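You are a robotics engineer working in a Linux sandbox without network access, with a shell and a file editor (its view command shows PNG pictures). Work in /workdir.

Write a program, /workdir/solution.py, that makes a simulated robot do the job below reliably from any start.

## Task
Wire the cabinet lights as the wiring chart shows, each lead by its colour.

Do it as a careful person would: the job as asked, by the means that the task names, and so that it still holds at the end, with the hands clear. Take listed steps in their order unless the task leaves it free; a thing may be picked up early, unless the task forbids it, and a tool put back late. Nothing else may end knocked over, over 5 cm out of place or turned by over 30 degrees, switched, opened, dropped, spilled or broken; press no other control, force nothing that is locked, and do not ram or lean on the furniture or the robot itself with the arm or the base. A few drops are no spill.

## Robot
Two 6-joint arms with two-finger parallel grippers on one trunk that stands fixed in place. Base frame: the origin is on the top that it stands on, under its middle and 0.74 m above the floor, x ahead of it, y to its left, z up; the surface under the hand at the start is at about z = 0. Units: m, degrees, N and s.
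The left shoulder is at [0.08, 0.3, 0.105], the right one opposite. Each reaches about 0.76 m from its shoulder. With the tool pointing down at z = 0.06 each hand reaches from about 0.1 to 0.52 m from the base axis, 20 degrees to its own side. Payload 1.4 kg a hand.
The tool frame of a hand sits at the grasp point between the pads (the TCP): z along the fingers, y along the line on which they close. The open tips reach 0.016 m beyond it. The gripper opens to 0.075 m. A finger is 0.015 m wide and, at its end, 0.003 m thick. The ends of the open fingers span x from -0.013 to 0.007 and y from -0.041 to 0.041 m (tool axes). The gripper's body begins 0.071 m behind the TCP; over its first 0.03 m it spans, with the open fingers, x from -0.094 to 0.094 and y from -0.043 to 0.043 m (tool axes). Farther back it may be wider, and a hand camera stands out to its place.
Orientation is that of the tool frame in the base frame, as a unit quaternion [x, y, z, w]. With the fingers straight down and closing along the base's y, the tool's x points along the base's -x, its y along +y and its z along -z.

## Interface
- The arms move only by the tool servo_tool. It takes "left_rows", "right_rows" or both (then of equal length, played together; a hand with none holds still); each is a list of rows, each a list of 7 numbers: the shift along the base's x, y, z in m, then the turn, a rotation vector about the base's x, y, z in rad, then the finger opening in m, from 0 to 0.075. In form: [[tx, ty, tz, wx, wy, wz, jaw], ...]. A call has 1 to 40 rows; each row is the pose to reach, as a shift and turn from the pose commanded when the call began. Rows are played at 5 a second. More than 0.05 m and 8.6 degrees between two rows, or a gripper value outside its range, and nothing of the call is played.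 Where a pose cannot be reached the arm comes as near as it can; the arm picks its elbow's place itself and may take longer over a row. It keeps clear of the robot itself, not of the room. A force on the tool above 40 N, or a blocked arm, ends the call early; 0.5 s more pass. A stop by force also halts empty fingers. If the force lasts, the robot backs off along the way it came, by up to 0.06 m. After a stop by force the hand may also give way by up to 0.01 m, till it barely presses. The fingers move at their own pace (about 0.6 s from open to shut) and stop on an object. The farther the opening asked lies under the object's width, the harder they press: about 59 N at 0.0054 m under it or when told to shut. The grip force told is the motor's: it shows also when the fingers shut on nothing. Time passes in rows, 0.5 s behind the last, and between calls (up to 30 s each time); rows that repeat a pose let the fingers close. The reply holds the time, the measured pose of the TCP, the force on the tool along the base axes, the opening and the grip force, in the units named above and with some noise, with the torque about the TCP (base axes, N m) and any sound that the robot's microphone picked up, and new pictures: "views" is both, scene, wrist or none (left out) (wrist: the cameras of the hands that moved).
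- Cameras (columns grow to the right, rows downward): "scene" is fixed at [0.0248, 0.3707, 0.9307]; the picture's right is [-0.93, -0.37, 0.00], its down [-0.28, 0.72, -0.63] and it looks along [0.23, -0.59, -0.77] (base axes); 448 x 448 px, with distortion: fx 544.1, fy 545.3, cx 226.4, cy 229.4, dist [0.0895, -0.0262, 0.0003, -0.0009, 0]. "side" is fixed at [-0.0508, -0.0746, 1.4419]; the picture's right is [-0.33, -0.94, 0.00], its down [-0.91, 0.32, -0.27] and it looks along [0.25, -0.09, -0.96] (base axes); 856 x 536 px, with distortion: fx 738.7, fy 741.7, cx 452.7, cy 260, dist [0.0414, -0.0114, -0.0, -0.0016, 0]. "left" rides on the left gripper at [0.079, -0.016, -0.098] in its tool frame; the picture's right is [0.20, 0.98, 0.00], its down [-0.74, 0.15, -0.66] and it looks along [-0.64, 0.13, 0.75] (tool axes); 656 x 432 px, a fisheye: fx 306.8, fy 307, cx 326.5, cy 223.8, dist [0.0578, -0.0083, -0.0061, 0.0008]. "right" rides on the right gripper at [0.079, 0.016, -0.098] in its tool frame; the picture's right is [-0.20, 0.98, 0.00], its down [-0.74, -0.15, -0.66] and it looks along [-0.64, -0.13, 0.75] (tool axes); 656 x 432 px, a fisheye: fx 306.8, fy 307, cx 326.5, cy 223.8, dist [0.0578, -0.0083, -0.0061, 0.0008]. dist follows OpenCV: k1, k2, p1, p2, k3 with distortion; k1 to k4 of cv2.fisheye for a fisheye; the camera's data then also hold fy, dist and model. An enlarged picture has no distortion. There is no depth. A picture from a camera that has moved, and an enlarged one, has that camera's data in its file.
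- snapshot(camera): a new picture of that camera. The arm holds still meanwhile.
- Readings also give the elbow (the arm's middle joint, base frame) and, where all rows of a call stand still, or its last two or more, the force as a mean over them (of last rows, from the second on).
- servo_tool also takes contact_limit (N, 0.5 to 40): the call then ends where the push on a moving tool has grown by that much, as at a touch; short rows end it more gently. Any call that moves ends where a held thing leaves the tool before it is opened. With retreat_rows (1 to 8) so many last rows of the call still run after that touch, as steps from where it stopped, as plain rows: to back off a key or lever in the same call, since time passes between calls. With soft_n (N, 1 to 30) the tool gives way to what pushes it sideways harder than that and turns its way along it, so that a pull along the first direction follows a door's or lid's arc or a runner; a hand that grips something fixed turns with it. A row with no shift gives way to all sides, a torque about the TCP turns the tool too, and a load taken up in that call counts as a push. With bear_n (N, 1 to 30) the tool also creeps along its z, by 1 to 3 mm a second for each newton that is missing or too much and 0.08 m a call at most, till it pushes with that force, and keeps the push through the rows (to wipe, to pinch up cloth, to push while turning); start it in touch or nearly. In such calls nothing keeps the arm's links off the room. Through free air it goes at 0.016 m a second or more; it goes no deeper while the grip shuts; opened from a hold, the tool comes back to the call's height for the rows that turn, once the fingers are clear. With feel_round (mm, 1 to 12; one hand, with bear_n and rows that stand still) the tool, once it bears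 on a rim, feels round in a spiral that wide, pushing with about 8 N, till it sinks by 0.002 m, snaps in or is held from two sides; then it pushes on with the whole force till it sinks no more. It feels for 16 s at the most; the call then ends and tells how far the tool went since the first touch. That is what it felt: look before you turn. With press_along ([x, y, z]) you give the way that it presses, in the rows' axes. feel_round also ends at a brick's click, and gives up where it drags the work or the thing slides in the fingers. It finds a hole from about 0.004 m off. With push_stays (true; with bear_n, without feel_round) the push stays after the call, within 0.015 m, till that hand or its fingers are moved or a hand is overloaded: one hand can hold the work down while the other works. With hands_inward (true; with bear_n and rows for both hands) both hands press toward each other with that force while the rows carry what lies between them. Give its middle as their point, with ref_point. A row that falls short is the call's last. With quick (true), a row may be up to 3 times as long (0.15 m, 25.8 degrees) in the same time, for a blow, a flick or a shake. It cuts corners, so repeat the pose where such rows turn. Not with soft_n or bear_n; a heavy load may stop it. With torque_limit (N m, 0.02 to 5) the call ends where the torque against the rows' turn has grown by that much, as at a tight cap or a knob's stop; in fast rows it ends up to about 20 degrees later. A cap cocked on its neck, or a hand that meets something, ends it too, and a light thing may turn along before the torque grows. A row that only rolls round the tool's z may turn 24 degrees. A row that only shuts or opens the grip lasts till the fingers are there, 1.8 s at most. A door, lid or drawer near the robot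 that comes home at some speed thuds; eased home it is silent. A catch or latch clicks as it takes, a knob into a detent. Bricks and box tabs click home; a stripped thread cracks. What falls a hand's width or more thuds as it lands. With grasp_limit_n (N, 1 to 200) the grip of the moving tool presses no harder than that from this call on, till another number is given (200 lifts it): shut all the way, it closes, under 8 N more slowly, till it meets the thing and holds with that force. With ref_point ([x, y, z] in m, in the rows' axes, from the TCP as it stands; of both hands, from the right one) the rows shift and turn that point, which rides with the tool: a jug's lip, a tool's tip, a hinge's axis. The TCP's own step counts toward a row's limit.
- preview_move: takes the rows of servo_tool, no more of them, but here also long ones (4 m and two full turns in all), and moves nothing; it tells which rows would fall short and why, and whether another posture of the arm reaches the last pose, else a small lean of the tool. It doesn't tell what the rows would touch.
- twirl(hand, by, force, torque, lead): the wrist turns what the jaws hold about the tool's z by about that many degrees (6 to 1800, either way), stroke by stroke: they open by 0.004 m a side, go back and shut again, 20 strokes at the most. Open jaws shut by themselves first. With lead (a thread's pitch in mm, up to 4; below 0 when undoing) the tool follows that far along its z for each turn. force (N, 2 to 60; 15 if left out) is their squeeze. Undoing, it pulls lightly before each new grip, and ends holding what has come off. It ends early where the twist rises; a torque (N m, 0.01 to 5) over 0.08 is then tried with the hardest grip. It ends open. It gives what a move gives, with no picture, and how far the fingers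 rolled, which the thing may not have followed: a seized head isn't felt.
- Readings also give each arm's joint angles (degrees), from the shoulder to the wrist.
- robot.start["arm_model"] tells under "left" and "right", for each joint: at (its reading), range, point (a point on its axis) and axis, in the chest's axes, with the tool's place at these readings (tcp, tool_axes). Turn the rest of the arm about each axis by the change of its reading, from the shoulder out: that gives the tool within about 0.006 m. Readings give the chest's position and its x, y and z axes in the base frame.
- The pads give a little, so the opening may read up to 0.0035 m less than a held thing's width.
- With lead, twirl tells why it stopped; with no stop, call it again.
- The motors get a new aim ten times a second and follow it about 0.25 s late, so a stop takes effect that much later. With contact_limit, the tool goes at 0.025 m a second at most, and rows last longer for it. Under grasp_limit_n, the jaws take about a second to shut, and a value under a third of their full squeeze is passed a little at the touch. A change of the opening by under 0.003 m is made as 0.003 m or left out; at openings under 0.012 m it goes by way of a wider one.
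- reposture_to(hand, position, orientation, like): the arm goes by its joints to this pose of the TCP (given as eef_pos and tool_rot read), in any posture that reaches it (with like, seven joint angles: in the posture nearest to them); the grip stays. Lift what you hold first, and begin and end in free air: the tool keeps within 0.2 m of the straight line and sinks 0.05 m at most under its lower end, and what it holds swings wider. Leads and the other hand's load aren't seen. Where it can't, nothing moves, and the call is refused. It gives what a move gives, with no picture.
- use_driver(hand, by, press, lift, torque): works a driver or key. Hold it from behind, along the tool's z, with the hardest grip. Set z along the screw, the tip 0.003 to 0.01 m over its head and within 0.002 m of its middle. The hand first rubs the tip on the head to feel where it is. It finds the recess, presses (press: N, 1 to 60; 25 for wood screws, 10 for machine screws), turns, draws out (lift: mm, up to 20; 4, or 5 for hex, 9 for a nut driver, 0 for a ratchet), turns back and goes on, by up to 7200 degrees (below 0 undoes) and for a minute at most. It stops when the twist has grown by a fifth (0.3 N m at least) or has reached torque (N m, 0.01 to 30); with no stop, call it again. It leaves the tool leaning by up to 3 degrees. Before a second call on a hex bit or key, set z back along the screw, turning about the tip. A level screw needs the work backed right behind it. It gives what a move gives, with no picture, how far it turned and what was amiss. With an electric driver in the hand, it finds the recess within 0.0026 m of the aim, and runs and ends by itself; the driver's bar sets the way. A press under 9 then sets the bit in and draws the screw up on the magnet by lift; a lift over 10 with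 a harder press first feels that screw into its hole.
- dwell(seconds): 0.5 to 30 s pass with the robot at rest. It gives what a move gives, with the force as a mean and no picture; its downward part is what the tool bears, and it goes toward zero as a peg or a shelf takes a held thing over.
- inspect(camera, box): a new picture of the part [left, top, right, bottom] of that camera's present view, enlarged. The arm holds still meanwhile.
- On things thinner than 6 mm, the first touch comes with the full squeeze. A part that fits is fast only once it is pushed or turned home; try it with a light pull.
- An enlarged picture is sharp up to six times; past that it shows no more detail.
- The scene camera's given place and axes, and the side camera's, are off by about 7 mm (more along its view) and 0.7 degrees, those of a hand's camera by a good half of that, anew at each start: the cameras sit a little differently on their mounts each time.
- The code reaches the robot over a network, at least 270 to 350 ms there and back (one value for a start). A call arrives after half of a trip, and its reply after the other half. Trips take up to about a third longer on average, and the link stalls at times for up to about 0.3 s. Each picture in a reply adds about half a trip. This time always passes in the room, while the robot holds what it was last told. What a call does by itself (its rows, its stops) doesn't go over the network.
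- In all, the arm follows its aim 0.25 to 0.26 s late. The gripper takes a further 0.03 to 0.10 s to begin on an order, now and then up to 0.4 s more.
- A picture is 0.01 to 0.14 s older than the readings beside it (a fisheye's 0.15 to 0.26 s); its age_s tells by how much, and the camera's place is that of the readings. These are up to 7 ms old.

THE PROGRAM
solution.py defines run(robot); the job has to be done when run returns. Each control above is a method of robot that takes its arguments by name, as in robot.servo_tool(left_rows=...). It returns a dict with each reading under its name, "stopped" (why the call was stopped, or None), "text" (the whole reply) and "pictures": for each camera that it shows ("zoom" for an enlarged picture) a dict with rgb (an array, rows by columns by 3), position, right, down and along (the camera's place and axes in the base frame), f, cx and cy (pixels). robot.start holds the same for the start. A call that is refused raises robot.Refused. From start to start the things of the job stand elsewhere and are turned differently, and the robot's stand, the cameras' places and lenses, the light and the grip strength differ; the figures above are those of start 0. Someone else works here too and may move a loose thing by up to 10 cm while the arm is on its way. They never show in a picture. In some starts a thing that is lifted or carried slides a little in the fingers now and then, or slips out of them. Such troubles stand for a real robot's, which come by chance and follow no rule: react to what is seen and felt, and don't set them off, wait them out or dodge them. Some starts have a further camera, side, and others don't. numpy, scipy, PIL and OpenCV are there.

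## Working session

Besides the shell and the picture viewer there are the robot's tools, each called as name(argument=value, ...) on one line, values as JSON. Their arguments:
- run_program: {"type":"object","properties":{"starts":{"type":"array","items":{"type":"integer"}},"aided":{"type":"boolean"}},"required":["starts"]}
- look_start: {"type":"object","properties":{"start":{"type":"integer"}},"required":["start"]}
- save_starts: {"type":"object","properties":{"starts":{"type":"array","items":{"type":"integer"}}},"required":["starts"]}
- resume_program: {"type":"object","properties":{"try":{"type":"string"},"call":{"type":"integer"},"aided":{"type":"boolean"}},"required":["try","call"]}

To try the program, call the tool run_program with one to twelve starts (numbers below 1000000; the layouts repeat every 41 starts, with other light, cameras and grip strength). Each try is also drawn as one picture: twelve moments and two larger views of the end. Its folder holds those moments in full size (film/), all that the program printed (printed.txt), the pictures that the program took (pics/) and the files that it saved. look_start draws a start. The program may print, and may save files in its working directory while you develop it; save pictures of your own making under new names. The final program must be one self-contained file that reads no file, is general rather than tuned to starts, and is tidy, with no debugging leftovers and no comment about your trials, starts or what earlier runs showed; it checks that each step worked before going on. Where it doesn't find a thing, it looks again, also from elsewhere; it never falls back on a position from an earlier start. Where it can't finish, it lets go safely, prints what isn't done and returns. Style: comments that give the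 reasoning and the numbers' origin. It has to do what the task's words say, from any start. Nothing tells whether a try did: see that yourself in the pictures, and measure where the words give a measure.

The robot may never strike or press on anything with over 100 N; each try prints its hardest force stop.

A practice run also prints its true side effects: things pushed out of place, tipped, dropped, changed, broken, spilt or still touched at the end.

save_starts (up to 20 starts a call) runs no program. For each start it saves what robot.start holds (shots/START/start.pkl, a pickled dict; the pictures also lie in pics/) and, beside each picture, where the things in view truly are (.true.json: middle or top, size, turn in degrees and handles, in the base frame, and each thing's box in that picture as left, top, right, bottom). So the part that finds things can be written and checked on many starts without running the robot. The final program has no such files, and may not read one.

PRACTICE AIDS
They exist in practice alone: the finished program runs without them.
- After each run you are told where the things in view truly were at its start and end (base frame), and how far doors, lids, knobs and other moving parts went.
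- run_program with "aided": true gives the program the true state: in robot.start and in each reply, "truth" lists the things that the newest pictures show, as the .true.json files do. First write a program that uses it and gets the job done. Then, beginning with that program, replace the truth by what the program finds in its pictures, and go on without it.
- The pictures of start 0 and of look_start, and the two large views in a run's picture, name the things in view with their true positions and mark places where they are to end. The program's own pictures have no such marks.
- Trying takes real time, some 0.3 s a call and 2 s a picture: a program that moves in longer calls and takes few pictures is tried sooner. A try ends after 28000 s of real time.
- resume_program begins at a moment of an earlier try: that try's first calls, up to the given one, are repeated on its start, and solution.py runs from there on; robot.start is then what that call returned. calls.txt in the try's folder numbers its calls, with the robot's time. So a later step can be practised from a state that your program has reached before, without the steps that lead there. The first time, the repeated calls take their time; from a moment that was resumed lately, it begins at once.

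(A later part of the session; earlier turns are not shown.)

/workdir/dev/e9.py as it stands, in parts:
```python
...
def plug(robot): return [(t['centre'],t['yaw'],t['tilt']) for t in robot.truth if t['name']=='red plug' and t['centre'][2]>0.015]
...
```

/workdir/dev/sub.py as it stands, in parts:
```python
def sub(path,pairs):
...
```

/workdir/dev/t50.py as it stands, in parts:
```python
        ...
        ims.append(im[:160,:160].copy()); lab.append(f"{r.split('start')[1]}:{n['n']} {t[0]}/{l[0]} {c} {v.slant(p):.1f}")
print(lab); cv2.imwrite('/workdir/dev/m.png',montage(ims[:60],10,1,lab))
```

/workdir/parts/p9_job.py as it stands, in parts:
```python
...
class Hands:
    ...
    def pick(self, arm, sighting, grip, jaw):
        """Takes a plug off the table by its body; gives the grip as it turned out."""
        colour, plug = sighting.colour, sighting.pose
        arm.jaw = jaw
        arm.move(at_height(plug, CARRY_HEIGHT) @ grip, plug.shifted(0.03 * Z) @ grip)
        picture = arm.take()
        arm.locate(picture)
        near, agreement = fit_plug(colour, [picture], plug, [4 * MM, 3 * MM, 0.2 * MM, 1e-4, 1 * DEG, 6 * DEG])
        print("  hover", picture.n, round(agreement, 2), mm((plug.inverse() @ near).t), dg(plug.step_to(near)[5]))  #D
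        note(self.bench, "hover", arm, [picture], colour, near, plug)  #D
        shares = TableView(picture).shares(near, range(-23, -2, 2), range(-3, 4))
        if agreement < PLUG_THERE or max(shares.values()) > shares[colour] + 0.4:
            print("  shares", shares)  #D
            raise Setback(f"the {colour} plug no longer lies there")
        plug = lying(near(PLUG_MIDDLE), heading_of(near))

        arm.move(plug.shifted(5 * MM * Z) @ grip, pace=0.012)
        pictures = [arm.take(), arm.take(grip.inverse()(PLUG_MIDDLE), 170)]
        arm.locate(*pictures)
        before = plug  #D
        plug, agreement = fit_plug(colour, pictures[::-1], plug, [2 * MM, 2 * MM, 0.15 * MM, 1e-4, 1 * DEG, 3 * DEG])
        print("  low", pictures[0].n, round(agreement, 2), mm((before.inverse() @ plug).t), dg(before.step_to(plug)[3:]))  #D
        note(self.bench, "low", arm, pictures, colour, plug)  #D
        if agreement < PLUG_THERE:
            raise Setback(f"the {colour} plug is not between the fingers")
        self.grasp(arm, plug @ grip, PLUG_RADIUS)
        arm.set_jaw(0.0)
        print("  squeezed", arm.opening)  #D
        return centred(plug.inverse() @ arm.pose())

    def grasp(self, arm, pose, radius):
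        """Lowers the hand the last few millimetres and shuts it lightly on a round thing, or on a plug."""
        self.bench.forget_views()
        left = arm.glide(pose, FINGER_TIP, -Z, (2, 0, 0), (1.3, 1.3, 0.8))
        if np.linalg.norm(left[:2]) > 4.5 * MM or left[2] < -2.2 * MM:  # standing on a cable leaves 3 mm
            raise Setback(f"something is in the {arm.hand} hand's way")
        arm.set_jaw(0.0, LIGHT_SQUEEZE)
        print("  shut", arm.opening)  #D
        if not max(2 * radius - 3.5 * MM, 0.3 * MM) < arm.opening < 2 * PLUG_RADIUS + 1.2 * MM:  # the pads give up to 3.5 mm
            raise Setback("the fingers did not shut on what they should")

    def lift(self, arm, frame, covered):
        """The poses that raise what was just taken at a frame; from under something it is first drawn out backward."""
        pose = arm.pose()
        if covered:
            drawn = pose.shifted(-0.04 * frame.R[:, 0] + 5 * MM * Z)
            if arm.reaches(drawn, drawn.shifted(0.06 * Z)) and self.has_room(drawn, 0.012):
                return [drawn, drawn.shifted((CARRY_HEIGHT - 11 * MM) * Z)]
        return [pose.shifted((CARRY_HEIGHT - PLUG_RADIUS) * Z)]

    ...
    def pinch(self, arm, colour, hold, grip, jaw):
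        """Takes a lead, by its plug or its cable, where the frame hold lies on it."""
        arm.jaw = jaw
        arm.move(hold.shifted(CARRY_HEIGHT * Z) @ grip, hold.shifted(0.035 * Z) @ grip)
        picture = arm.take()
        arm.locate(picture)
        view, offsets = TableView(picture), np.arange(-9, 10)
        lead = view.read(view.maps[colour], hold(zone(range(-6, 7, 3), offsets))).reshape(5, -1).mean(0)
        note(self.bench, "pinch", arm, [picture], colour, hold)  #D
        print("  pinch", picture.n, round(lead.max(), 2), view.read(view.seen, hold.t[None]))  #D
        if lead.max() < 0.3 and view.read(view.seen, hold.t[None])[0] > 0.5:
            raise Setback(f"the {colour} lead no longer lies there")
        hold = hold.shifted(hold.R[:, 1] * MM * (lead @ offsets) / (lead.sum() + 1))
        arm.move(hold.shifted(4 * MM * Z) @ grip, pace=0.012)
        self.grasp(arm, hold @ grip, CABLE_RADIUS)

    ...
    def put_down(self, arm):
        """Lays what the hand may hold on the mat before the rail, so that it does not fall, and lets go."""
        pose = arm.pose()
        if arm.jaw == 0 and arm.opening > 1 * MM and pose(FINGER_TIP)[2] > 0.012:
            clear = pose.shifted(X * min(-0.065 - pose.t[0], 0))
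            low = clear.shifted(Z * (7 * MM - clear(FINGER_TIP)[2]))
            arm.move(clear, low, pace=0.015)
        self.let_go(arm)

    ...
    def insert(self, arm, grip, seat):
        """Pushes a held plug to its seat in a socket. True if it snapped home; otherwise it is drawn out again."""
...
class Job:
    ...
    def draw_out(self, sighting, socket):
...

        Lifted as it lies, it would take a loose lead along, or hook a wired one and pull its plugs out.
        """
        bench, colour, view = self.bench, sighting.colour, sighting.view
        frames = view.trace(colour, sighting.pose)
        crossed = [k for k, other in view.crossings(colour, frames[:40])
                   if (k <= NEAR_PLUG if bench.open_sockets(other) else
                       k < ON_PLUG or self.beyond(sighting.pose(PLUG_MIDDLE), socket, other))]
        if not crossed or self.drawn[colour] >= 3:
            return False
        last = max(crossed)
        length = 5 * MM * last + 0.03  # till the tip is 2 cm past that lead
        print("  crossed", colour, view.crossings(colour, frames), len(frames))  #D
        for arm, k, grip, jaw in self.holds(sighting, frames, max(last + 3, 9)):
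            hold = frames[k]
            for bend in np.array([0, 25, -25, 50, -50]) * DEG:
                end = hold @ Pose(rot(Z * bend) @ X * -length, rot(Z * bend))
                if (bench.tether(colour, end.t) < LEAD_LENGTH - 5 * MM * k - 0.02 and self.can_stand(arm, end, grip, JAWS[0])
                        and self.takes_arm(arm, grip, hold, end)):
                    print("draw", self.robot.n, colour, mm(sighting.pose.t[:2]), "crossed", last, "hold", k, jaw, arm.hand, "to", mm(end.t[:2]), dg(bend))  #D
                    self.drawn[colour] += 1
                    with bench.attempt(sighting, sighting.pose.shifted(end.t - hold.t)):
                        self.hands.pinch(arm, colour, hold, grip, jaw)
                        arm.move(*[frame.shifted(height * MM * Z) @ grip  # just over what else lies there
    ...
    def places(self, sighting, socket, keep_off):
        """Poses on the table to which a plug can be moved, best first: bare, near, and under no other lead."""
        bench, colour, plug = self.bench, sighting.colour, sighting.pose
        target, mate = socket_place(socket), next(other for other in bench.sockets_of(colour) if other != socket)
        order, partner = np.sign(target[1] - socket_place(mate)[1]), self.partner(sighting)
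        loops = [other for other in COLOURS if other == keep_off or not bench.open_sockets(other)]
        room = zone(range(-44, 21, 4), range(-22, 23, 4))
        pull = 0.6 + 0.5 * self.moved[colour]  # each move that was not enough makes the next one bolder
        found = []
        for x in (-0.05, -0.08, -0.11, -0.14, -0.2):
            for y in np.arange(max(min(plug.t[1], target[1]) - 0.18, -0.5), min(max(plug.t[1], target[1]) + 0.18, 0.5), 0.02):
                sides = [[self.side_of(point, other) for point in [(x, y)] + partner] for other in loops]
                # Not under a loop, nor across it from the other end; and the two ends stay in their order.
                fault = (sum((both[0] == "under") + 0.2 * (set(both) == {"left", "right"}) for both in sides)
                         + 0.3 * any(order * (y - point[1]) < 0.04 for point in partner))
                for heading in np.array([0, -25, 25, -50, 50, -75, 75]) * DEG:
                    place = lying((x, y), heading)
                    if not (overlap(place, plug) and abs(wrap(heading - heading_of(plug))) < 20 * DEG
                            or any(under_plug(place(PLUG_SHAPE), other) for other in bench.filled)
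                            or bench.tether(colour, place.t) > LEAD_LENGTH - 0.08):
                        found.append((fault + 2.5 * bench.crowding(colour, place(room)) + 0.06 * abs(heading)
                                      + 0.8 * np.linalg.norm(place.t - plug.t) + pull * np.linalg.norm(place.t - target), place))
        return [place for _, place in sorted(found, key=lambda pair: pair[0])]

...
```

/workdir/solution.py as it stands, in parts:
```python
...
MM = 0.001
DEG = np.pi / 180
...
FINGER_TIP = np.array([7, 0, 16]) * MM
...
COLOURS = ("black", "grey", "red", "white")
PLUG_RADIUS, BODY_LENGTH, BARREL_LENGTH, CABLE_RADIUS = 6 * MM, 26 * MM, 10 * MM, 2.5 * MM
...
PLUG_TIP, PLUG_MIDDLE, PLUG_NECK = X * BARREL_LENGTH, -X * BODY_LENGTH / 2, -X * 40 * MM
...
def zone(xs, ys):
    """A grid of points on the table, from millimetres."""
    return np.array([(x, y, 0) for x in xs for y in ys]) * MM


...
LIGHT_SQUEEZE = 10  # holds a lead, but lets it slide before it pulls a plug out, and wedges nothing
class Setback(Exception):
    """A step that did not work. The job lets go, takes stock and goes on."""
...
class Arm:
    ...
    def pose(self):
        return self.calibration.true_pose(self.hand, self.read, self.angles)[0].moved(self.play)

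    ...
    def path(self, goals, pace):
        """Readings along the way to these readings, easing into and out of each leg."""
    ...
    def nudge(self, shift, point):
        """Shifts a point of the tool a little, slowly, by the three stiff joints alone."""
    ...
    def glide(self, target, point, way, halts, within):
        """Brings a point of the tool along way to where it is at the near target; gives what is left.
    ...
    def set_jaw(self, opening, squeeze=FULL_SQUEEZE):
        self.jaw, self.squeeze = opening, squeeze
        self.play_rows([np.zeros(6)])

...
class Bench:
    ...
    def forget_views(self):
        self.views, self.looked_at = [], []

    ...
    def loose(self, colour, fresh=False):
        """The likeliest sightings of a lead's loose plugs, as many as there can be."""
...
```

```bash
cd /workdir; cat parts/p6_arm.py; cat dev/dbg.py dev/full.py
```

```text
# ---------------------------------------------------------------------------
# Moving and looking
# ---------------------------------------------------------------------------

WIDE_OPEN = 0.075
FULL_SQUEEZE = 200  # N, which lifts the limit
LIGHT_SQUEEZE = 10  # holds a lead, but lets it slide before it pulls a plug out, and wedges nothing


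class Setback(Exception):
    """A step that did not work. The job lets go, takes stock and goes on."""


def joint_turns(jacobian, step):
    """The joint turns that make a small step of the tool."""
    weight = np.array([1, 1, 1, 0.2, 0.2, 0.2])
    jacobian = weight[:, None] * jacobian
    return np.linalg.solve(jacobian.T @ jacobian + 1e-6 * np.eye(6), jacobian.T @ (weight * step))


class Arm:
    """One arm. Poses given to it and by it are true ones in the rail's frame."""

    # Each joint is a spring with friction. The stiffness (N m/rad) is the read torque over the
    # joint's lag; the slack is a little less than the lag that it keeps at the end of a free move.
    STIFFNESS = np.array([240, 240, 240, 20, 10, 10])
    SLACK = np.array([0.05, 0.23, 0.2, 0.5, 0.42, 0.47]) * DEG
    DEAD = np.array([0.05, 0.36, 0.08]) * DEG  # what the stiff joints lose of a small step when they turn back

    def __init__(self, robot, calibration, hand, sounds):
        self.robot, self.calibration, self.hand = robot, calibration, hand
        self.sounds = sounds  # counts of what has been heard, kept for both arms together
        self.chain = calibration.chains[hand]
        self.note(robot.start)
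        self.aim = self.read  # the pose last commanded, from which rows count
        self.jaw, self.squeeze = WIDE_OPEN, FULL_SQUEEZE
        self.play = np.zeros(6)  # what the last look showed beyond the calibration

    def call(self, control, **arguments):
        try:
            reply = getattr(self.robot, control)(**arguments)
        except self.robot.Refused as refusal:
            raise Setback(f"the robot refused a step: {refusal}") from refusal
        self.sounds.update({word: str(reply.get("heard")).count(word) for word in ("snap", "pop")})
        extra = [l for l in reply["text"].split("\n") if not l.startswith(("time", "left_", "right_", "left j", "right j", "chest", "stops so"))]  #D
        if extra and (control == "servo_tool" or reply.get("heard")): print("  text", self.robot.n, " | ".join(extra)[:200])  #D
        return reply

    def note(self, reply):
        self.read = read_pose(reply, self.hand)
        self.angles = np.array(reply[self.hand + "_joint angles"])[Chain.JOINTS] * DEG
        self.opening = reply[self.hand + "_grip_width"]
        self.force = np.linalg.norm(reply[self.hand + "_wrist_force"])

    def pose(self):
        return self.calibration.true_pose(self.hand, self.read, self.angles)[0].moved(self.play)

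    def shoulder(self):
        return self.calibration.rail().inverse()(self.chain.points[0])

    def reaches(self, *targets, spare=4 * DEG):
        """Whether the poses are in reach, with every joint that far from its stops."""
        angles = None
        for target in targets:
            _, angles, reached = self.calibration.reading_for(self.hand, target, angles)
            if not reached or min((angles - self.chain.low).min(), (self.chain.high - angles).min()) < spare:
                return False
        return True

    def can_pass(self, *targets):
        """Whether the robot would go through these poses: it also knows where it is in its own way."""
        if not self.reaches(*targets, spare=2 * DEG):
            return False
        goals = [self.calibration.reading_for(self.hand, target)[0] for target in targets]
        rows = [[*map(float, self.aim.step_to(goal)), self.jaw] for goal in goals]
        text = self.call("preview_move", **{self.hand + "_rows": rows})["text"]
        if "every row is in reach" not in text: print("  preview", self.robot.n, text[:160].replace("\n", " "))  #D
        return "every row is in reach" in text

    def play_rows(self, steps):
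        """Plays steps (shift and turn from the commanded pose, base frame) as rows. False if one fell short."""
        reply = self.call("servo_tool", grasp_limit_n=self.squeeze,
                          **{self.hand + "_rows": [[*map(float, step), self.jaw] for step in steps]})
        self.note(reply)
        short = "out of reach" in reply["text"]
        self.aim = self.read if reply["stopped"] or short else self.aim.moved(steps[-1])
        if reply["stopped"]:
            raise Setback(f"the {self.hand} arm was {reply['stopped']}")
        return not short

    def lag(self):
        """How far each joint is behind its command."""
        return joint_turns(self.chain.forward(self.angles)[2], self.read.step_to(self.aim))

    def mend_aim(self, lag):
        """The commanded pose is never told, and counting steps drifts; but in free air it is within the slack."""
        self.aim = self.read.moved(self.chain.forward(self.angles)[2] @ np.clip(lag, -self.SLACK, self.SLACK))

    def move(self, *targets, pace=0.035):
        """Goes through the poses in free air, on straight lines; pace is m a row."""
        goals, angles = [], self.angles
        for target in targets:
            goal, angles, _ = self.calibration.reading_for(self.hand, target, angles)
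            goals.append(goal)
        self.play = np.zeros(6)
        for _ in range(3):
            poses = self.path(goals, pace)
            while poses:
                steps = [self.aim.step_to(pose) for pose in poses[:40]]
                far = [i for i, step in enumerate(steps) if np.linalg.norm(step[3:]) > 2.5]  # no half turn in one call
                steps = steps[:far[0]] if far else steps
                poses = poses[len(steps):] if self.play_rows(steps) else []
            goals, miss = goals[-1:], self.read.step_to(goals[-1])
            there = np.linalg.norm(miss[:3]) < 7 * MM and np.linalg.norm(miss[3:]) < 3 * DEG  # twice the slack
            if not there: print("  missed", self.robot.n, mm(miss[:3]), dg(miss[3:]), self.force)  #D
            if not there and self.force > 8:  # more than friction: a lead has caught, and must not be pulled
                self.play_rows(np.outer(np.linspace(0.1, 1, 10), self.aim.step_to(self.read)))
                break
            self.mend_aim(self.lag())
            if there:
                return
        raise Setback(f"the {self.hand} arm did not get there")

    def path(self, goals, pace):
        """Readings along the way to these readings, easing into and out of each leg."""
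        poses, last, angles = [], self.aim, self.angles
        for goal in goals:
            # The heading turns the way that the wrist allows: never past the robot's own shoulder.
            before, after = self.facing(last), self.facing(goal)
            tilt = rotvec(rot(Z * (before - after)) @ goal.R @ last.R.T)
            turn = abs(after - before) + np.linalg.norm(tilt)
            rows = int(np.ceil(1.25 * max(np.linalg.norm(goal.t - last.t) / pace, turn / (6 * DEG)) + 0.5))
            for share in np.arange(1, rows + 1) / rows:
                share -= 0.25 * np.sin(2 * np.pi * share) / (2 * np.pi)
                R = rot(Z * (after - before) * share) @ rot(tilt * share) @ last.R
                pose = Pose(last.t + share * (goal.t - last.t), R)
                angles, reached = self.chain.solve(pose, angles, spare=1.5 * DEG)
                poses.append(pose if reached else Pose(pose.t, self.chain.forward(angles)[0].R))  # leans as it must
            last = goal
        return poses + [last] * 2  # rows at rest, so that a picture taken next is not of the way there

    def facing(self, read):
        """A reading's heading, within half a turn of the way from the shoulder to it."""
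        outward = np.arctan2(*(read.t - self.chain.points[0])[1::-1])
        return outward + wrap(heading_of(read) - outward)

    def guide(self, target, push=np.zeros(3), point=np.zeros(3), rows=2):
        """Goes to a near pose while pushing (N) with a point of the tool.

        Each joint is told to go past its goal by its slack and by what it will yield under the
        push. Pushing by a plain shift would instead bend the soft wrist back and tilt the hand.
        """
        rail = self.calibration.rail().R
        tool, _, jacobian = self.chain.forward(self.angles)
        load = jacobian.T @ np.r_[rail @ push, np.cross(tool.R @ point, rail @ push)]
        step = (self.pose().step_to(target).reshape(2, 3) @ rail.T).ravel()
        beyond = np.clip(3 * joint_turns(jacobian, step), -self.SLACK, self.SLACK) + load / self.STIFFNESS
        end = self.aim.step_to(self.read.moved(step + jacobian @ beyond))
        rows = int(max(rows, np.linalg.norm(end[:3]) / 0.01, np.linalg.norm(end[3:]) / 0.07))
        self.play_rows([end * min(row / rows, 1) for row in range(1, rows + 3)])

    def nudge(self, shift, point):
        """Shifts a point of the tool a little, slowly, by the three stiff joints alone."""
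        tool, _, jacobian = self.chain.forward(self.angles)
        motion = jacobian[:3, :3] + np.cross(jacobian[3:, :3].T, tool.R @ point).T
        turns = np.r_[np.linalg.solve(motion, self.calibration.rail().R @ shift), 0, 0, 0]
        before, lag = self.read, self.lag()
        turns[:3] += np.clip(3 * turns[:3], -self.DEAD, self.DEAD) * (turns[:3] * lag[:3] < 0)
        step = jacobian @ turns
        rows = 1 + int(np.linalg.norm(shift) / (1.5 * MM))
        self.play_rows([step * min(row / rows, 1) for row in range(1, rows + 3)])
        # A joint that has turned stands at the far end of its slack.
        turned = joint_turns(jacobian, before.step_to(self.read)) * (turns != 0)
        self.mend_aim(np.where(np.abs(turned) > 0.12 * DEG, np.sign(turned), self.lag()))

    def glide(self, target, point, way, halts, within):
        """Brings a point of the tool along way to where it is at the near target; gives what is left.

        A joint that turns back has to cross its slack blindly. So the point only ever goes on, from
        halt to halt (mm short of the target), and what is amiss to the sides is mended on the way.
        Each step scatters by some 0.7 mm, so what counts as near (mm) grows with the steps taken.
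        """
        for steps, halt in enumerate(halts):
            left = target(point) - self.pose()(point)
            print("  glide", self.robot.n, mm(left))  #D
            if np.all(np.abs(left) < (np.array(within) + 0.08 * steps) * MM):
                return left
            self.nudge(left - way * min(halt * MM, left @ way - 0.2 * MM), point)
        print("  glide end", self.robot.n, mm(target(point) - self.pose()(point)))  #D
        return target(point) - self.pose()(point)

    def set_jaw(self, opening, squeeze=FULL_SQUEEZE):
        self.jaw, self.squeeze = opening, squeeze
        self.play_rows([np.zeros(6)])

    def take(self, about=None, size=None):
        """A new picture: the whole view, or size pixels of it round a point in the tool's frame, enlarged."""
        if about is None:
            picture = Picture(self.call("snapshot", camera=self.hand)["pictures"][self.hand])
        else:
            wide = Picture(self.robot.start["pictures"][self.hand])
            wide.pose = self.calibration.mount(self.hand)
            limit = np.array(wide.rgb.shape[1::-1]) - size / 2
            middle = np.clip(wide.project(about), size / 2, limit)
            box = [int(round(v)) for v in (*(middle - size / 2), *(middle + size / 2))]
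            picture = Picture(self.call("inspect", camera=self.hand, box=box)["pictures"]["zoom"])
        self.read = picture.pose @ self.calibration.mounts[self.hand].inverse()
        picture.n = self.robot.n  #D
        return picture

    def sight(self, pictures, play):
        """Places pictures from this pose by the rail in them. Gives what the calibration can learn from, or None."""
        calibration = self.calibration
        tool, effect = calibration.true_pose(self.hand, self.read, self.angles)
        camera = tool @ calibration.mount(self.hand)
        part = calibration.part[self.hand].start + 12
        margin = 0.015 + 12 * np.sqrt(calibration.spread[part + 1, part + 1])  # wider while the mount is unsure
        for picture in pictures:
            picture.pose = camera
            blank_out_hand(picture, tool, self.opening, margin)
        prior = effect @ calibration.spread @ effect.T + np.diag(play ** 2)
        step, posterior, agreement = fit_outline(RAIL, pictures, camera, tool.t, prior)
        # True fits agree with 0.65 to 0.95 of the outline; fits on the wrong edges stay under 0.45.
        seen = agreement > 0.5 and step @ np.linalg.solve(prior, step) < 60
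        if not seen: print("  UNSEEN", self.robot.n, self.hand, round(agreement, 2), round(step @ np.linalg.solve(prior, step), 1))  #D
        for picture in pictures:
            picture.pose = camera.moved(step, tool.t) if seen else camera
        return (effect, prior, step, posterior) if seen else None

    def locate(self, *pictures):
        """Places pictures from this pose by the rail in them, and learns from it. True if the rail was seen."""
        lesson = self.sight(pictures, self.calibration.PLAY)
        self.play = np.zeros(6)
        if lesson:
            self.calibration.learn(*lesson)
            self.play = self.pose().step_to(pictures[0].pose @ self.calibration.mount(self.hand).inverse())
        return bool(lesson)

    def pose_under_load(self):
        """The true pose, from a picture: under a push the links bend by 0.3 mm a newton, which no reading shows."""
        picture = self.take()
        if not self.sight([picture], np.array([3 * MM, 1.5 * MM, 1.5 * MM] + [0.7 * DEG] * 3)):
            raise Setback("the rail is not to be seen")
        return picture.pose @ self.calibration.mount(self.hand).inverse()

import pickle, time, resource
LIMIT=750
def read_log(run):
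    f=open(f'/workdir/runs/{run}/log.pkl','rb'); L=pickle.load(f)
    if isinstance(L,list): return L
    L=[L]
    while True:
        try: L.append(pickle.load(f))
        except Exception: return L
class Logger:
    def __init__(s,robot):
        s._r=robot; s.start=robot.start; s.Refused=robot.Refused; s.file=open('log.pkl','wb'); pickle.dump(('start',{},dict(robot.start)),s.file); s.truth=robot.start.get('truth'); s.n=0
    def __getattr__(s,name):
        def f(**k):
            if s.n>LIMIT: raise SystemError('call limit')
            t0=time.time(); o=getattr(s._r,name)(**k); s.n+=1; pickle.dump((name,k,dict(o,real=time.time()-t0)),s.file); s.truth=o.get('truth',s.truth); return o
        return f
    def save(s): s.file.close()
def mm(v): return np.round(np.asarray(v)*1000,1)
def dg(v): return np.round(np.asarray(v)/DEG,1)
class Replay(Logger):
    """answers the first n calls from an earlier log, then goes live"""
    def __init__(s,robot,run,n):
        s.old=read_log(run)[:n+1]
        s._r=robot; s.start=s.old[0][2]; s.Refused=robot.Refused; s.log=[s.old[0]]; s.truth=s.start.get('truth'); s.n=0
    def __getattr__(s,name):
        def f(**k):
            s.n+=1
            if s.n<len(s.old):
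                assert s.old[s.n][0]==name,(s.n,name,s.old[s.n][0]); o=s.old[s.n][2]
            else: o=getattr(s._r,name)(**k)
            s.log.append((name,k,dict(o))); s.truth=o.get('truth',s.truth); return o
        return f
def brief(o,h):
    return ' | '.join(l for l in o['text'].split('\n') if not l.startswith(('chest','left' if h=='right' else 'right',h+'_joint',h+'_elbow',h+' joints',h+'_tool_rot')))
def run(robot):
    import sys,traceback
    robot=Logger(robot); out=sys.stdout; sys.stdout=open('out.txt','w',buffering=1); t0=time.time()
    try: run2(robot)
    except Exception: traceback.print_exc(file=sys.stdout); out.write(traceback.format_exc()[-600:])
    finally:
        sys.stdout.flush(); sys.stdout=out; robot.save(); print('real',round(time.time()-t0),'cpu',round(time.process_time()),'MB',resource.getrusage(0).ru_maxrss//1000)
NOTES=[]
def note(b,tag,arm,pictures,colour=None,*plugs):
    p=pictures[0]; t=arm.pose()
    NOTES.append(dict(tag=tag,n=p.n,k=len(pictures),hand=arm.hand,cam=(p.pose.t,p.pose.R),tool=(t.t,t.R),opening=arm.opening,state=b.calibration.state.copy(),truth=b.robot.truth,colour=colour,plugs=[(q.t,q.R) for q in plugs],done=set(b.filled)))
def held_truth(b,socket):
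    out=''
    for t in b.robot.truth or []:
        if t['name']==b.wiring[socket]+' plug':
            c=b.calibration.rail().inverse()(t['centre'])-socket_place(socket)
            if np.linalg.norm(c)<0.04 and c[2]>-0.015: out+='T(%.0f %.0f %.1f; %.0f %.0f)'%(*mm(c),t['yaw'],t['tilt'])
    return out
def run2(robot):
    job=Job(robot); job.STEPS=26
    try: job.run()
    finally:
        pickle.dump(NOTES,open('notes.pkl','wb')); sys_out.write(f'done {len(job.bench.filled)} calls {robot.n} setbacks {sum(job.setbacks.values())}\n')
import sys; sys_out=sys.stdout
```

```bash
cd /workdir; cat parts/p4_plug.py
```

```text
# ---------------------------------------------------------------------------
# The plugs
# ---------------------------------------------------------------------------
# A plug's frame: the origin is the middle of the body's front face, x runs out along the barrel.

COLOURS = ("black", "grey", "red", "white")
PLUG_RADIUS, BODY_LENGTH, BARREL_LENGTH, CABLE_RADIUS = 6 * MM, 26 * MM, 10 * MM, 2.5 * MM
LEAD_LENGTH = 0.33
ON_PLUG, NEAR_PLUG = 8, 11  # frames of a trace: along the plug, and on to where the cable sags when it is lifted
PLUG_TIP, PLUG_MIDDLE, PLUG_NECK = X * BARREL_LENGTH, -X * BODY_LENGTH / 2, -X * 40 * MM


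def lathe(profile):
    """Points on the rings of a turned solid; the profile lists x and radius in mm."""
    angles = np.arange(32) * np.pi / 16
    return np.array([(x, r * np.cos(a), r * np.sin(a)) for x, r in profile for a in angles]) * MM


class PlugModel:
    """The outline of a plug of one colour against the mat, or with no colour against whatever lies behind it."""

    BODY = lathe([(0.2, 5.2), (-0.2, 5.8), (-1, 6.1), (-25.4, 6.1), (-26.2, 5.8), (-26.6, 5.2)])
    SLEEVE = lathe([(-26.6, 4.1), (-36, 2.9)])
    BARREL = lathe([(0, 2.75), (8.6, 2.75), (9.6, 2.3), (10, 1.6)])
    CABLE = lathe([(-35, 2.6), (-50, 4.5)])  # where it may be: it only hides
    # Every plug is less blue than the mat; black and white ones differ in lightness too.
    CONTRAST = {"black": (0.7, 0.7), "grey": (0.0, 3.0), "red": (0.0, 0.7), "white": (-0.7, 1.2)}

    def __init__(self, colour):
        self.contrast = self.CONTRAST.get(colour)

    def outline(self, picture):
        parts = self.BODY, self.SLEEVE, self.BARREL, self.CABLE
        pixels = [picture.project(part).astype(np.float32) for part in parts]
        hulls = [cv2.convexHull(part, returnPoints=False)[:, 0] for part in pixels]
        points, along, out = [], [], []
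        for k in (0, 1):
            corners = parts[k][hulls[k]]
            corners = np.r_[corners, corners[:1]]
            way = np.r_[0, np.cumsum(np.linalg.norm(np.diff(picture.project(corners), axis=0), axis=1))]
            marks = np.linspace(0, way[-1], 90 if k == 0 else 40, endpoint=False)
            before, here, after = (np.stack([np.interp(marks + d, way[:-1], corners[:-1, i], period=way[-1])
                                             for i in range(3)], -1) for d in (-way[-1] / 200, 0, way[-1] / 200))
            free = picture.sees(picture.project(here))
            for other in set(range(4)) - {k}:
                hull = pixels[other][hulls[other]]
                free &= [cv2.pointPolygonTest(hull, pixel.tolist(), True) < -1 for pixel in picture.project(here)]
            side = unit(np.cross(after - before, here - picture.pose.t))
            points.append(here[free])
            along.append(unit(after - before)[free])
            out.append((side * np.sign(dot(side, here - parts[k].mean(0)))[:, None])[free])
        points, along, out = map(np.concatenate, (points, along, out))
        if self.contrast:
            return points, along, out, np.tile(self.contrast, (len(points), 1))
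        outside, inside = (picture.project(points + offset * MM * out) for offset in (1.5, -1.5))
        rise = np.stack([sample(image, outside) - sample(image, inside) for image in (picture.light, picture.blue)], -1)
        return points, along, out, unit(rise * [1, 2]) * [1, 2]


PLUG_THERE = 0.28  # the outline agrees by 0.35 to 1 with a plug, and by less than 0.15 with bare mat


def fit_plug(colour, pictures, plug, spread, pivot=PLUG_MIDDLE):
    """A plug's pose, refined within this spread (shift and turn in its own axes), and the outline's agreement."""
    camera = pictures[0].pose
    start = plug.inverse() @ camera
    step, _, agreement = fit_outline(PlugModel(colour), pictures, start, pivot, np.diag(np.square(spread)))
    for picture in pictures:
        picture.pose = camera
    return camera @ start.moved(step, pivot).inverse(), agreement


def ramp(values, low, high):
    return np.clip((values - low) / (high - low), 0, 1)


def zone(xs, ys):
    """A grid of points on the table, from millimetres."""
    return np.array([(x, y, 0) for x in xs for y in ys]) * MM


class TableView:
    """A picture laid flat on the table before the rail, a millimetre a cell, and sorted by colour."""

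    RANGE = 320  # cells from the camera's foot
    # Strips along a plug, counted from the middle of its body: on it, and just clear of it.
    BODY, BESIDE = zone(range(-10, 11, 4), (3.2, 4.2)), zone(range(-14, 15, 4), (10,))
    SLEEVE, CABLE, NECK = zone((-22, -19, -16), (-2, 0, 2)), zone(range(-41, -26, 3), (0,)), zone((-31, -27, -23), (6,))

    def __init__(self, picture):
        self.eye = eye = picture.pose.t
        self.corner = np.round(eye[:2] / MM) - self.RANGE
        cells = np.moveaxis(np.indices((2 * self.RANGE,) * 2), 0, -1)
        places = np.dstack([(cells + self.corner) * MM, np.full(cells.shape[:2], PLUG_RADIUS)])
        pixels = picture.project(places).astype(np.float32)
        light, blue, usable = (cv2.remap(image, pixels, None, cv2.INTER_LINEAR)
                               for image in (picture.light, picture.blue, picture.usable))
        ground = eye + (places - eye) * eye[2] / (eye[2] - PLUG_RADIUS)
        on_board = ground[..., 0] > 0
        steep = np.linalg.norm(places - eye, axis=-1) < 2.1 * eye[2]  # flatter views smear a plug too much
        seen = (usable > 0) & ~on_board & steep
        self.seen = seen.astype(np.float32)

        # The mat's own look, which light and shade change from place to place, is a wide
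        # mean over what is most like it.
        mat = seen & (blue > (np.percentile(blue[seen], 70) if seen.any() else 0) - 0.15)
        for _ in range(3):
            share = cv2.blur(mat.astype(np.float32), (51, 51)) + 0.02
            mat_light, mat_blue = ((cv2.blur(image * mat, (51, 51)) + 0.02 * (image * mat).sum() / max(mat.sum(), 1))
                                   / share for image in (light, blue))
            lighter, greyer = light - mat_light, mat_blue - blue
            mat = seen & (np.abs(lighter) < 0.25) & (greyer < 0.07)

        # Against the mat, in logarithms: black is 0.9 darker, white 0.55 lighter, grey as light as the
        # mat; these three are 0.1 to 0.3 less blue, and red 1.2. The limits lie about half way.
        red = ramp(greyer, 0.45, 0.8)
        black, white = ramp(-lighter, 0.4, 0.7) * (1 - red), ramp(lighter, 0.15, 0.35) * (1 - red)
        fringes = cv2.dilate(np.maximum(red, np.maximum(black, white)), np.ones((3, 3)))
        tint = 1.3 * cv2.GaussianBlur(red * self.seen, (0, 0), 2.2)  # the cameras smear red onto the mat beside it
        grey = ramp(greyer - tint, 0.04, 0.12) * (1 - fringes)
        self.maps = {name: (layer * self.seen).astype(np.float32)
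                     for name, layer in zip(COLOURS, (black, grey, red, white))}
        self.covered = np.max(list(self.maps.values()), 0)
        self.plugs = {colour: self.find_plugs(colour) for colour in COLOURS}

    def read(self, layer, points):
        return sample(layer, (points[..., :2] / MM - self.corner)[..., ::-1])

    def shows(self, plug):
        """Whether the view takes in all of a plug that lies there, and the mat round it."""
        return self.read(self.seen, plug(zone((-45, -20, 0), (-12, 12)))).min() > 0.5

    def slant(self, point):
        """How flat the line of sight to a point on the table is: 1 from straight above, 2 at 60 degrees."""
        return np.linalg.norm(point - self.eye) / self.eye[2]

    def beside(self, frame, radius, reach):
        """The covered share of the strips on both sides of a round thing that lies along a frame's x."""
        sight = frame.inverse()(self.eye)
        edge = radius * np.hypot(1, sight[1] / sight[2]) + 3.5 * MM  # seen aslant it is wider, and blurred
        ys = np.linspace(edge, max(reach, edge + 3 * MM), 4) / MM
        points = frame(zone(range(-12, 13, 2), np.r_[ys, -ys]))
        seen = self.read(self.seen, points).mean()
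        return self.read(self.covered, points).mean() / max(seen, 0.01), seen

    def shares(self, frame, xs, ys):
        """The share of each colour in a patch (mm) of a frame."""
        return {colour: self.read(layer, frame(zone(xs, ys))).mean() for colour, layer in self.maps.items()}

    def match(self, layer, wide, middles, headings):
        """How much like a plug the layer is at each of these places and headings: 1 at best."""
        view = np.r_[middles.mean(0), PLUG_RADIUS] - self.eye
        axis = np.c_[np.cos(headings), np.sin(headings), 0 * headings]
        across = unit(np.cross(axis, view))
        across = across - view * across[:, 2:] / view[2]  # a round thing seen aslant lies wider on the table

        def mean(image, strip):
            offsets = strip[:, :1] * axis[:, None, :2] + strip[:, 1:2] * across[:, None, :2]
            return self.read(image, middles[:, None, None] + offsets).mean(-1)

        def sides(image, strip):
            return np.array([mean(image, strip * [1, side, 1]) for side in (-1, 1)])

        tail, head = mean(wide, self.CABLE), mean(wide, -self.CABLE)
        unseen = 1 - sides(self.seen, self.BESIDE).min(0)
        return (0.7 * sides(layer, self.BODY).min(0) + 0.2 * tail - 0.3 * head - 0.2 * unseen
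                + 0.1 * (mean(layer, self.SLEEVE) - mean(layer, -self.SLEEVE))
                - 0.4 * sides(layer, self.BESIDE).max(0) - 0.3 * sides(layer, self.NECK).mean(0))

    def find_plugs(self, colour):
        """The loose plugs of a colour, best first."""
        layer = self.maps[colour]
        wide = cv2.dilate(layer, np.ones((3, 3)))  # a cable may bend away a little
        thick = cv2.GaussianBlur(layer, (0, 0), 4.5)
        grid, found = zone(range(-3, 4), range(-3, 4))[:, :2], []
        for _ in range(10):
            cell = np.array(np.unravel_index(thick.argmax(), thick.shape))
            if thick[tuple(cell)] < 0.5:
                break
            cv2.circle(thick, cell[::-1].tolist(), 18, 0, -1)
            middle, heading = (cell + self.corner) * MM, 0.0
            for gap, turns in ((2.0, np.arange(0, 360, 12)), (0.7, np.arange(-9, 10, 3))):
                middles, headings = middle + gap * grid, heading + turns * DEG
                scores = self.match(layer, wide, middles, headings)
                i, j = np.unravel_index(scores.argmax(), scores.shape)
                middle, heading = middles[i], headings[j]
            plug = lying(middle, heading)
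            if scores[i, j] > 0.45 and plug(PLUG_TIP)[0] < 6 * MM:  # else it reaches into the board: a socket has it
                found.append(Sighting(colour, float(scores[i, j]), plug, self))
        return distinct(sorted(found, key=lambda sighting: -sighting.score))

    def trace(self, colour, plug):
        """Frames on the table along a plug and its cable, 5 mm apart, with x toward the plug's tip."""
        frames = [at_height(plug, 0).shifted(-back * MM * plug.R[:, 0]) for back in range(3, 39, 5)]
        point, heading = frames[-1].t, heading_of(plug)
        turns, ahead = np.arange(-24, 25, 4) * DEG, np.arange(2.5, 21, 2.5)[:, None, None] * MM
        for _ in range(40):
            ways = -np.c_[np.cos(heading + turns), np.sin(heading + turns), 0 * turns]
            along = self.read(self.maps[colour], point + ahead * ways)
            scores = np.maximum(along[:4].mean(0), 0.8 * along[4:].mean(0)) - 0.2 * np.abs(turns)  # on past a crossing
            if scores.max() < 0.3:
                break
            point, heading = point + 5 * MM * ways[scores.argmax()], heading + turns[scores.argmax()]
            frames.append(Pose(point, rot(Z * heading)))
        return frames

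    def crossings(self, colour, frames, wary=True):
        """Where other leads lie over a traced one, as (the frame's index, their colour).

        Such a lead leaves a gap in this one's colour. To the wary, one that shows on both sides
        of the plug or just behind it counts as well: there a miss costs more than a false alarm.
        """
        found = []
        for k, frame in enumerate(frames):
            def patch(xs, ys):
                return frame(zone(xs, ys)).reshape(len(xs), len(ys), 3)

            line, edge = patch(range(-2, 3), (-1.5, 0, 1.5)), np.interp(k, (4, 7), (10, 6.5))
            gap = (self.read(self.maps[colour], line).max(1) < 0.4) & (self.read(self.seen, line).min() > 0.5) & (k > 0)
            for other in COLOURS:
                sides = [self.read(self.maps[other], patch(range(-8, 9), side * (edge + np.arange(3)))).mean(1).max() > 0.5
                         for side in (-1, 1)]
                beside = any(sides) or (colour, other) == ("red", "grey")  # which is lost in the red's smear
                if other != colour and (gap.any() and beside or wary and k <= NEAR_PLUG and all(sides)):
                    found.append((k, other))
        return found


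Sighting = namedtuple("Sighting", "colour score pose view")


def lying(middle, heading):
    """The pose of a plug on the table."""
    R = rot(Z * heading)
    return Pose(np.r_[middle[:2], PLUG_RADIUS] - R @ PLUG_MIDDLE, R)


def at_height(pose, height):
    return Pose([*pose.t[:2], height], pose.R)


def overlap(plug, other):
    """Whether two plugs would lie in each other."""
    line = np.outer(np.linspace(-30 * MM, 0, 7), X)
    return np.linalg.norm(plug(line)[:, None] - other(line), axis=-1).min() < 8 * MM


def distinct(sightings):
    """The first sighting of each plug."""
    return [one for k, one in enumerate(sightings) if not any(overlap(one.pose, other.pose) for other in sightings[:k])]
```

```bash
cd /workdir; cp -r parts dev/parts_025; cat dev/sub.py; cat > dev/edit4.py <<'E'
import sys; sys.path.insert(0,'/workdir/dev')
from sub import sub
sub('/workdir/parts/p9_job.py',[
("self.grasp(arm, plug @ grip, PLUG_RADIUS)\n        arm.set_jaw(0.0)\n        print(\"  squeezed\"","self.grasp(arm, plug @ grip)\n        arm.set_jaw(0.0)\n        print(\"  squeezed\""),
(("    def grasp(self, arm, pose, radius):","    def lift("),
'''    def grasp(self, arm, pose, thin=False):
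        """Lowers the hand the last few millimetres and shuts it lightly on a plug, or (thin) on any part of a lead."""
        self.bench.forget_views()
        left = arm.glide(pose, FINGER_TIP, -Z, (2, 0, 0), (1.3, 1.3, 0.8))
        if np.linalg.norm(left[:2]) > 4.5 * MM or left[2] < -2.2 * MM:  # standing on a cable leaves 3 mm
            raise Setback(f"something is in the {arm.hand} hand's way")
        if thin:  # right down on the mat, or the tips catch only the upper half of a cable
            arm.nudge((left[2] - 1.2 * MM) * Z, FINGER_TIP)
        arm.set_jaw(0.0, LIGHT_SQUEEZE)
        print("  shut", arm.opening)  #D
        if not (0.5 if thin else 8.5) * MM < arm.opening < 2 * PLUG_RADIUS + 1.2 * MM:  # the pads give up to 3.5 mm
            raise Setback("the fingers did not shut on what they should")

'''),
("self.grasp(arm, hold @ grip, CABLE_RADIUS)","self.grasp(arm, hold @ grip, thin=True)"),
("self.grasp(arm, plug @ grip, PLUG_RADIUS)","self.grasp(arm, plug @ grip)"),
("arm.jaw == 0 and arm.opening > 1 * MM","arm.jaw == 0 and arm.opening > 0.5 * MM"),
("if not crossed or self.drawn[colour] >= 3:","if not crossed or self.drawn[colour] >= 5:"),
("        length = 5 * MM * last + 0.03  # till the tip is 2 cm past that lead\n",
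 "        # Till the tip is 2 cm past that lead; farther each time, since the lead on top may come along.\n"
 "        lengths = [5 * MM * last + 0.03 + 0.04 * more for more in range(min(self.drawn[colour], 2), -1, -1)]\n"),
("for bend in np.array([0, 25, -25, 50, -50]) * DEG:","for length, bend in product(lengths, np.array([0, 25, -25, 50, -50]) * DEG):"),
("        room = zone(range(-44, 21, 4), range(-22, 23, 4))\n",
 "        ends = [point[1] for point in [plug(PLUG_MIDDLE)] + partner]\n"
 "        neighbours = [one.pose(PLUG_MIDDLE)[1] for other in COLOURS if other != colour for one in bench.loose(other)]\n"
 "        room = zone(range(-44, 21, 4), range(-22, 23, 4))\n"),
("                # Not under a loop, nor across it from the other end; and the two ends stay in their order.\n",
 "                # Not under a loop, nor across it from the other end; the two ends stay in their order;\n"
 "                # and not past another loose plug, which would have to be carried back over this lead and link with it.\n"),
("                         + 0.3 * any(order * (y - point[1]) < 0.04 for point in partner))\n",
 "                         + 0.3 * any(order * (y - point[1]) < 0.04 for point in partner)\n"
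 "                         + 0.7 * any(all((y - other) * (end - other) < 0 for end in ends) for other in neighbours))\n"),
])
E
python dev/edit4.py; grep -n "def grasp" -A16 parts/p9_job.py; bash dev/build.sh dev/full.py; python dev/names.py solution.py
```

```text
def sub(path,pairs):
    s=open(path).read()
    for a,b in pairs:
        if isinstance(a,tuple):
            i=s.index(a[0]); j=s.index(a[1],i) if a[1] else len(s); s=s[:i]+b+s[j:]
        else:
            assert s.count(a)==1,(path,a,s.count(a)); s=s.replace(a,b)
    open(path,'w').write(s)
45:    def grasp(self, arm, pose, thin=False):
46-        """Lowers the hand the last few millimetres and shuts it lightly on a plug, or (thin) on any part of a lead."""
47-        self.bench.forget_views()
48-        left = arm.glide(pose, FINGER_TIP, -Z, (2, 0, 0), (1.3, 1.3, 0.8))
49-        if np.linalg.norm(left[:2]) > 4.5 * MM or left[2] < -2.2 * MM:  # standing on a cable leaves 3 mm
50-            raise Setback(f"something is in the {arm.hand} hand's way")
51-        if thin:  # right down on the mat, or the tips catch only the upper half of a cable
52-            arm.nudge((left[2] - 1.2 * MM) * Z, FINGER_TIP)
53-        arm.set_jaw(0.0, LIGHT_SQUEEZE)
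54-        print("  shut", arm.opening)  #D
55-        if not (0.5 if thin else 8.5) * MM < arm.opening < 2 * PLUG_RADIUS + 1.2 * MM:  # the pads give up to 3.5 mm
56-            raise Setback("the fingers did not shut on what they should")
57-
58-    def lift(self, arm, frame, covered):
59-        """The poses that raise what was just taken at a frame; from under something it is first drawn out backward."""
60-        pose = arm.pose()
61-        if covered:
unused local pixels in pixel_motion
unused local angles in lathe
unused local hull in outline
unused local outside in outline
unused local inside in outline
unused local d in genexpr
unused local edge in crossings
unused local step in nudge
unused local shares in company
unused local radius in holds
unused globals ['Replay', 'brief', 'run']
unused methods/attrs ['__call__', '__getattr__', '__init__', '__matmul__']
unknown attrs []
```

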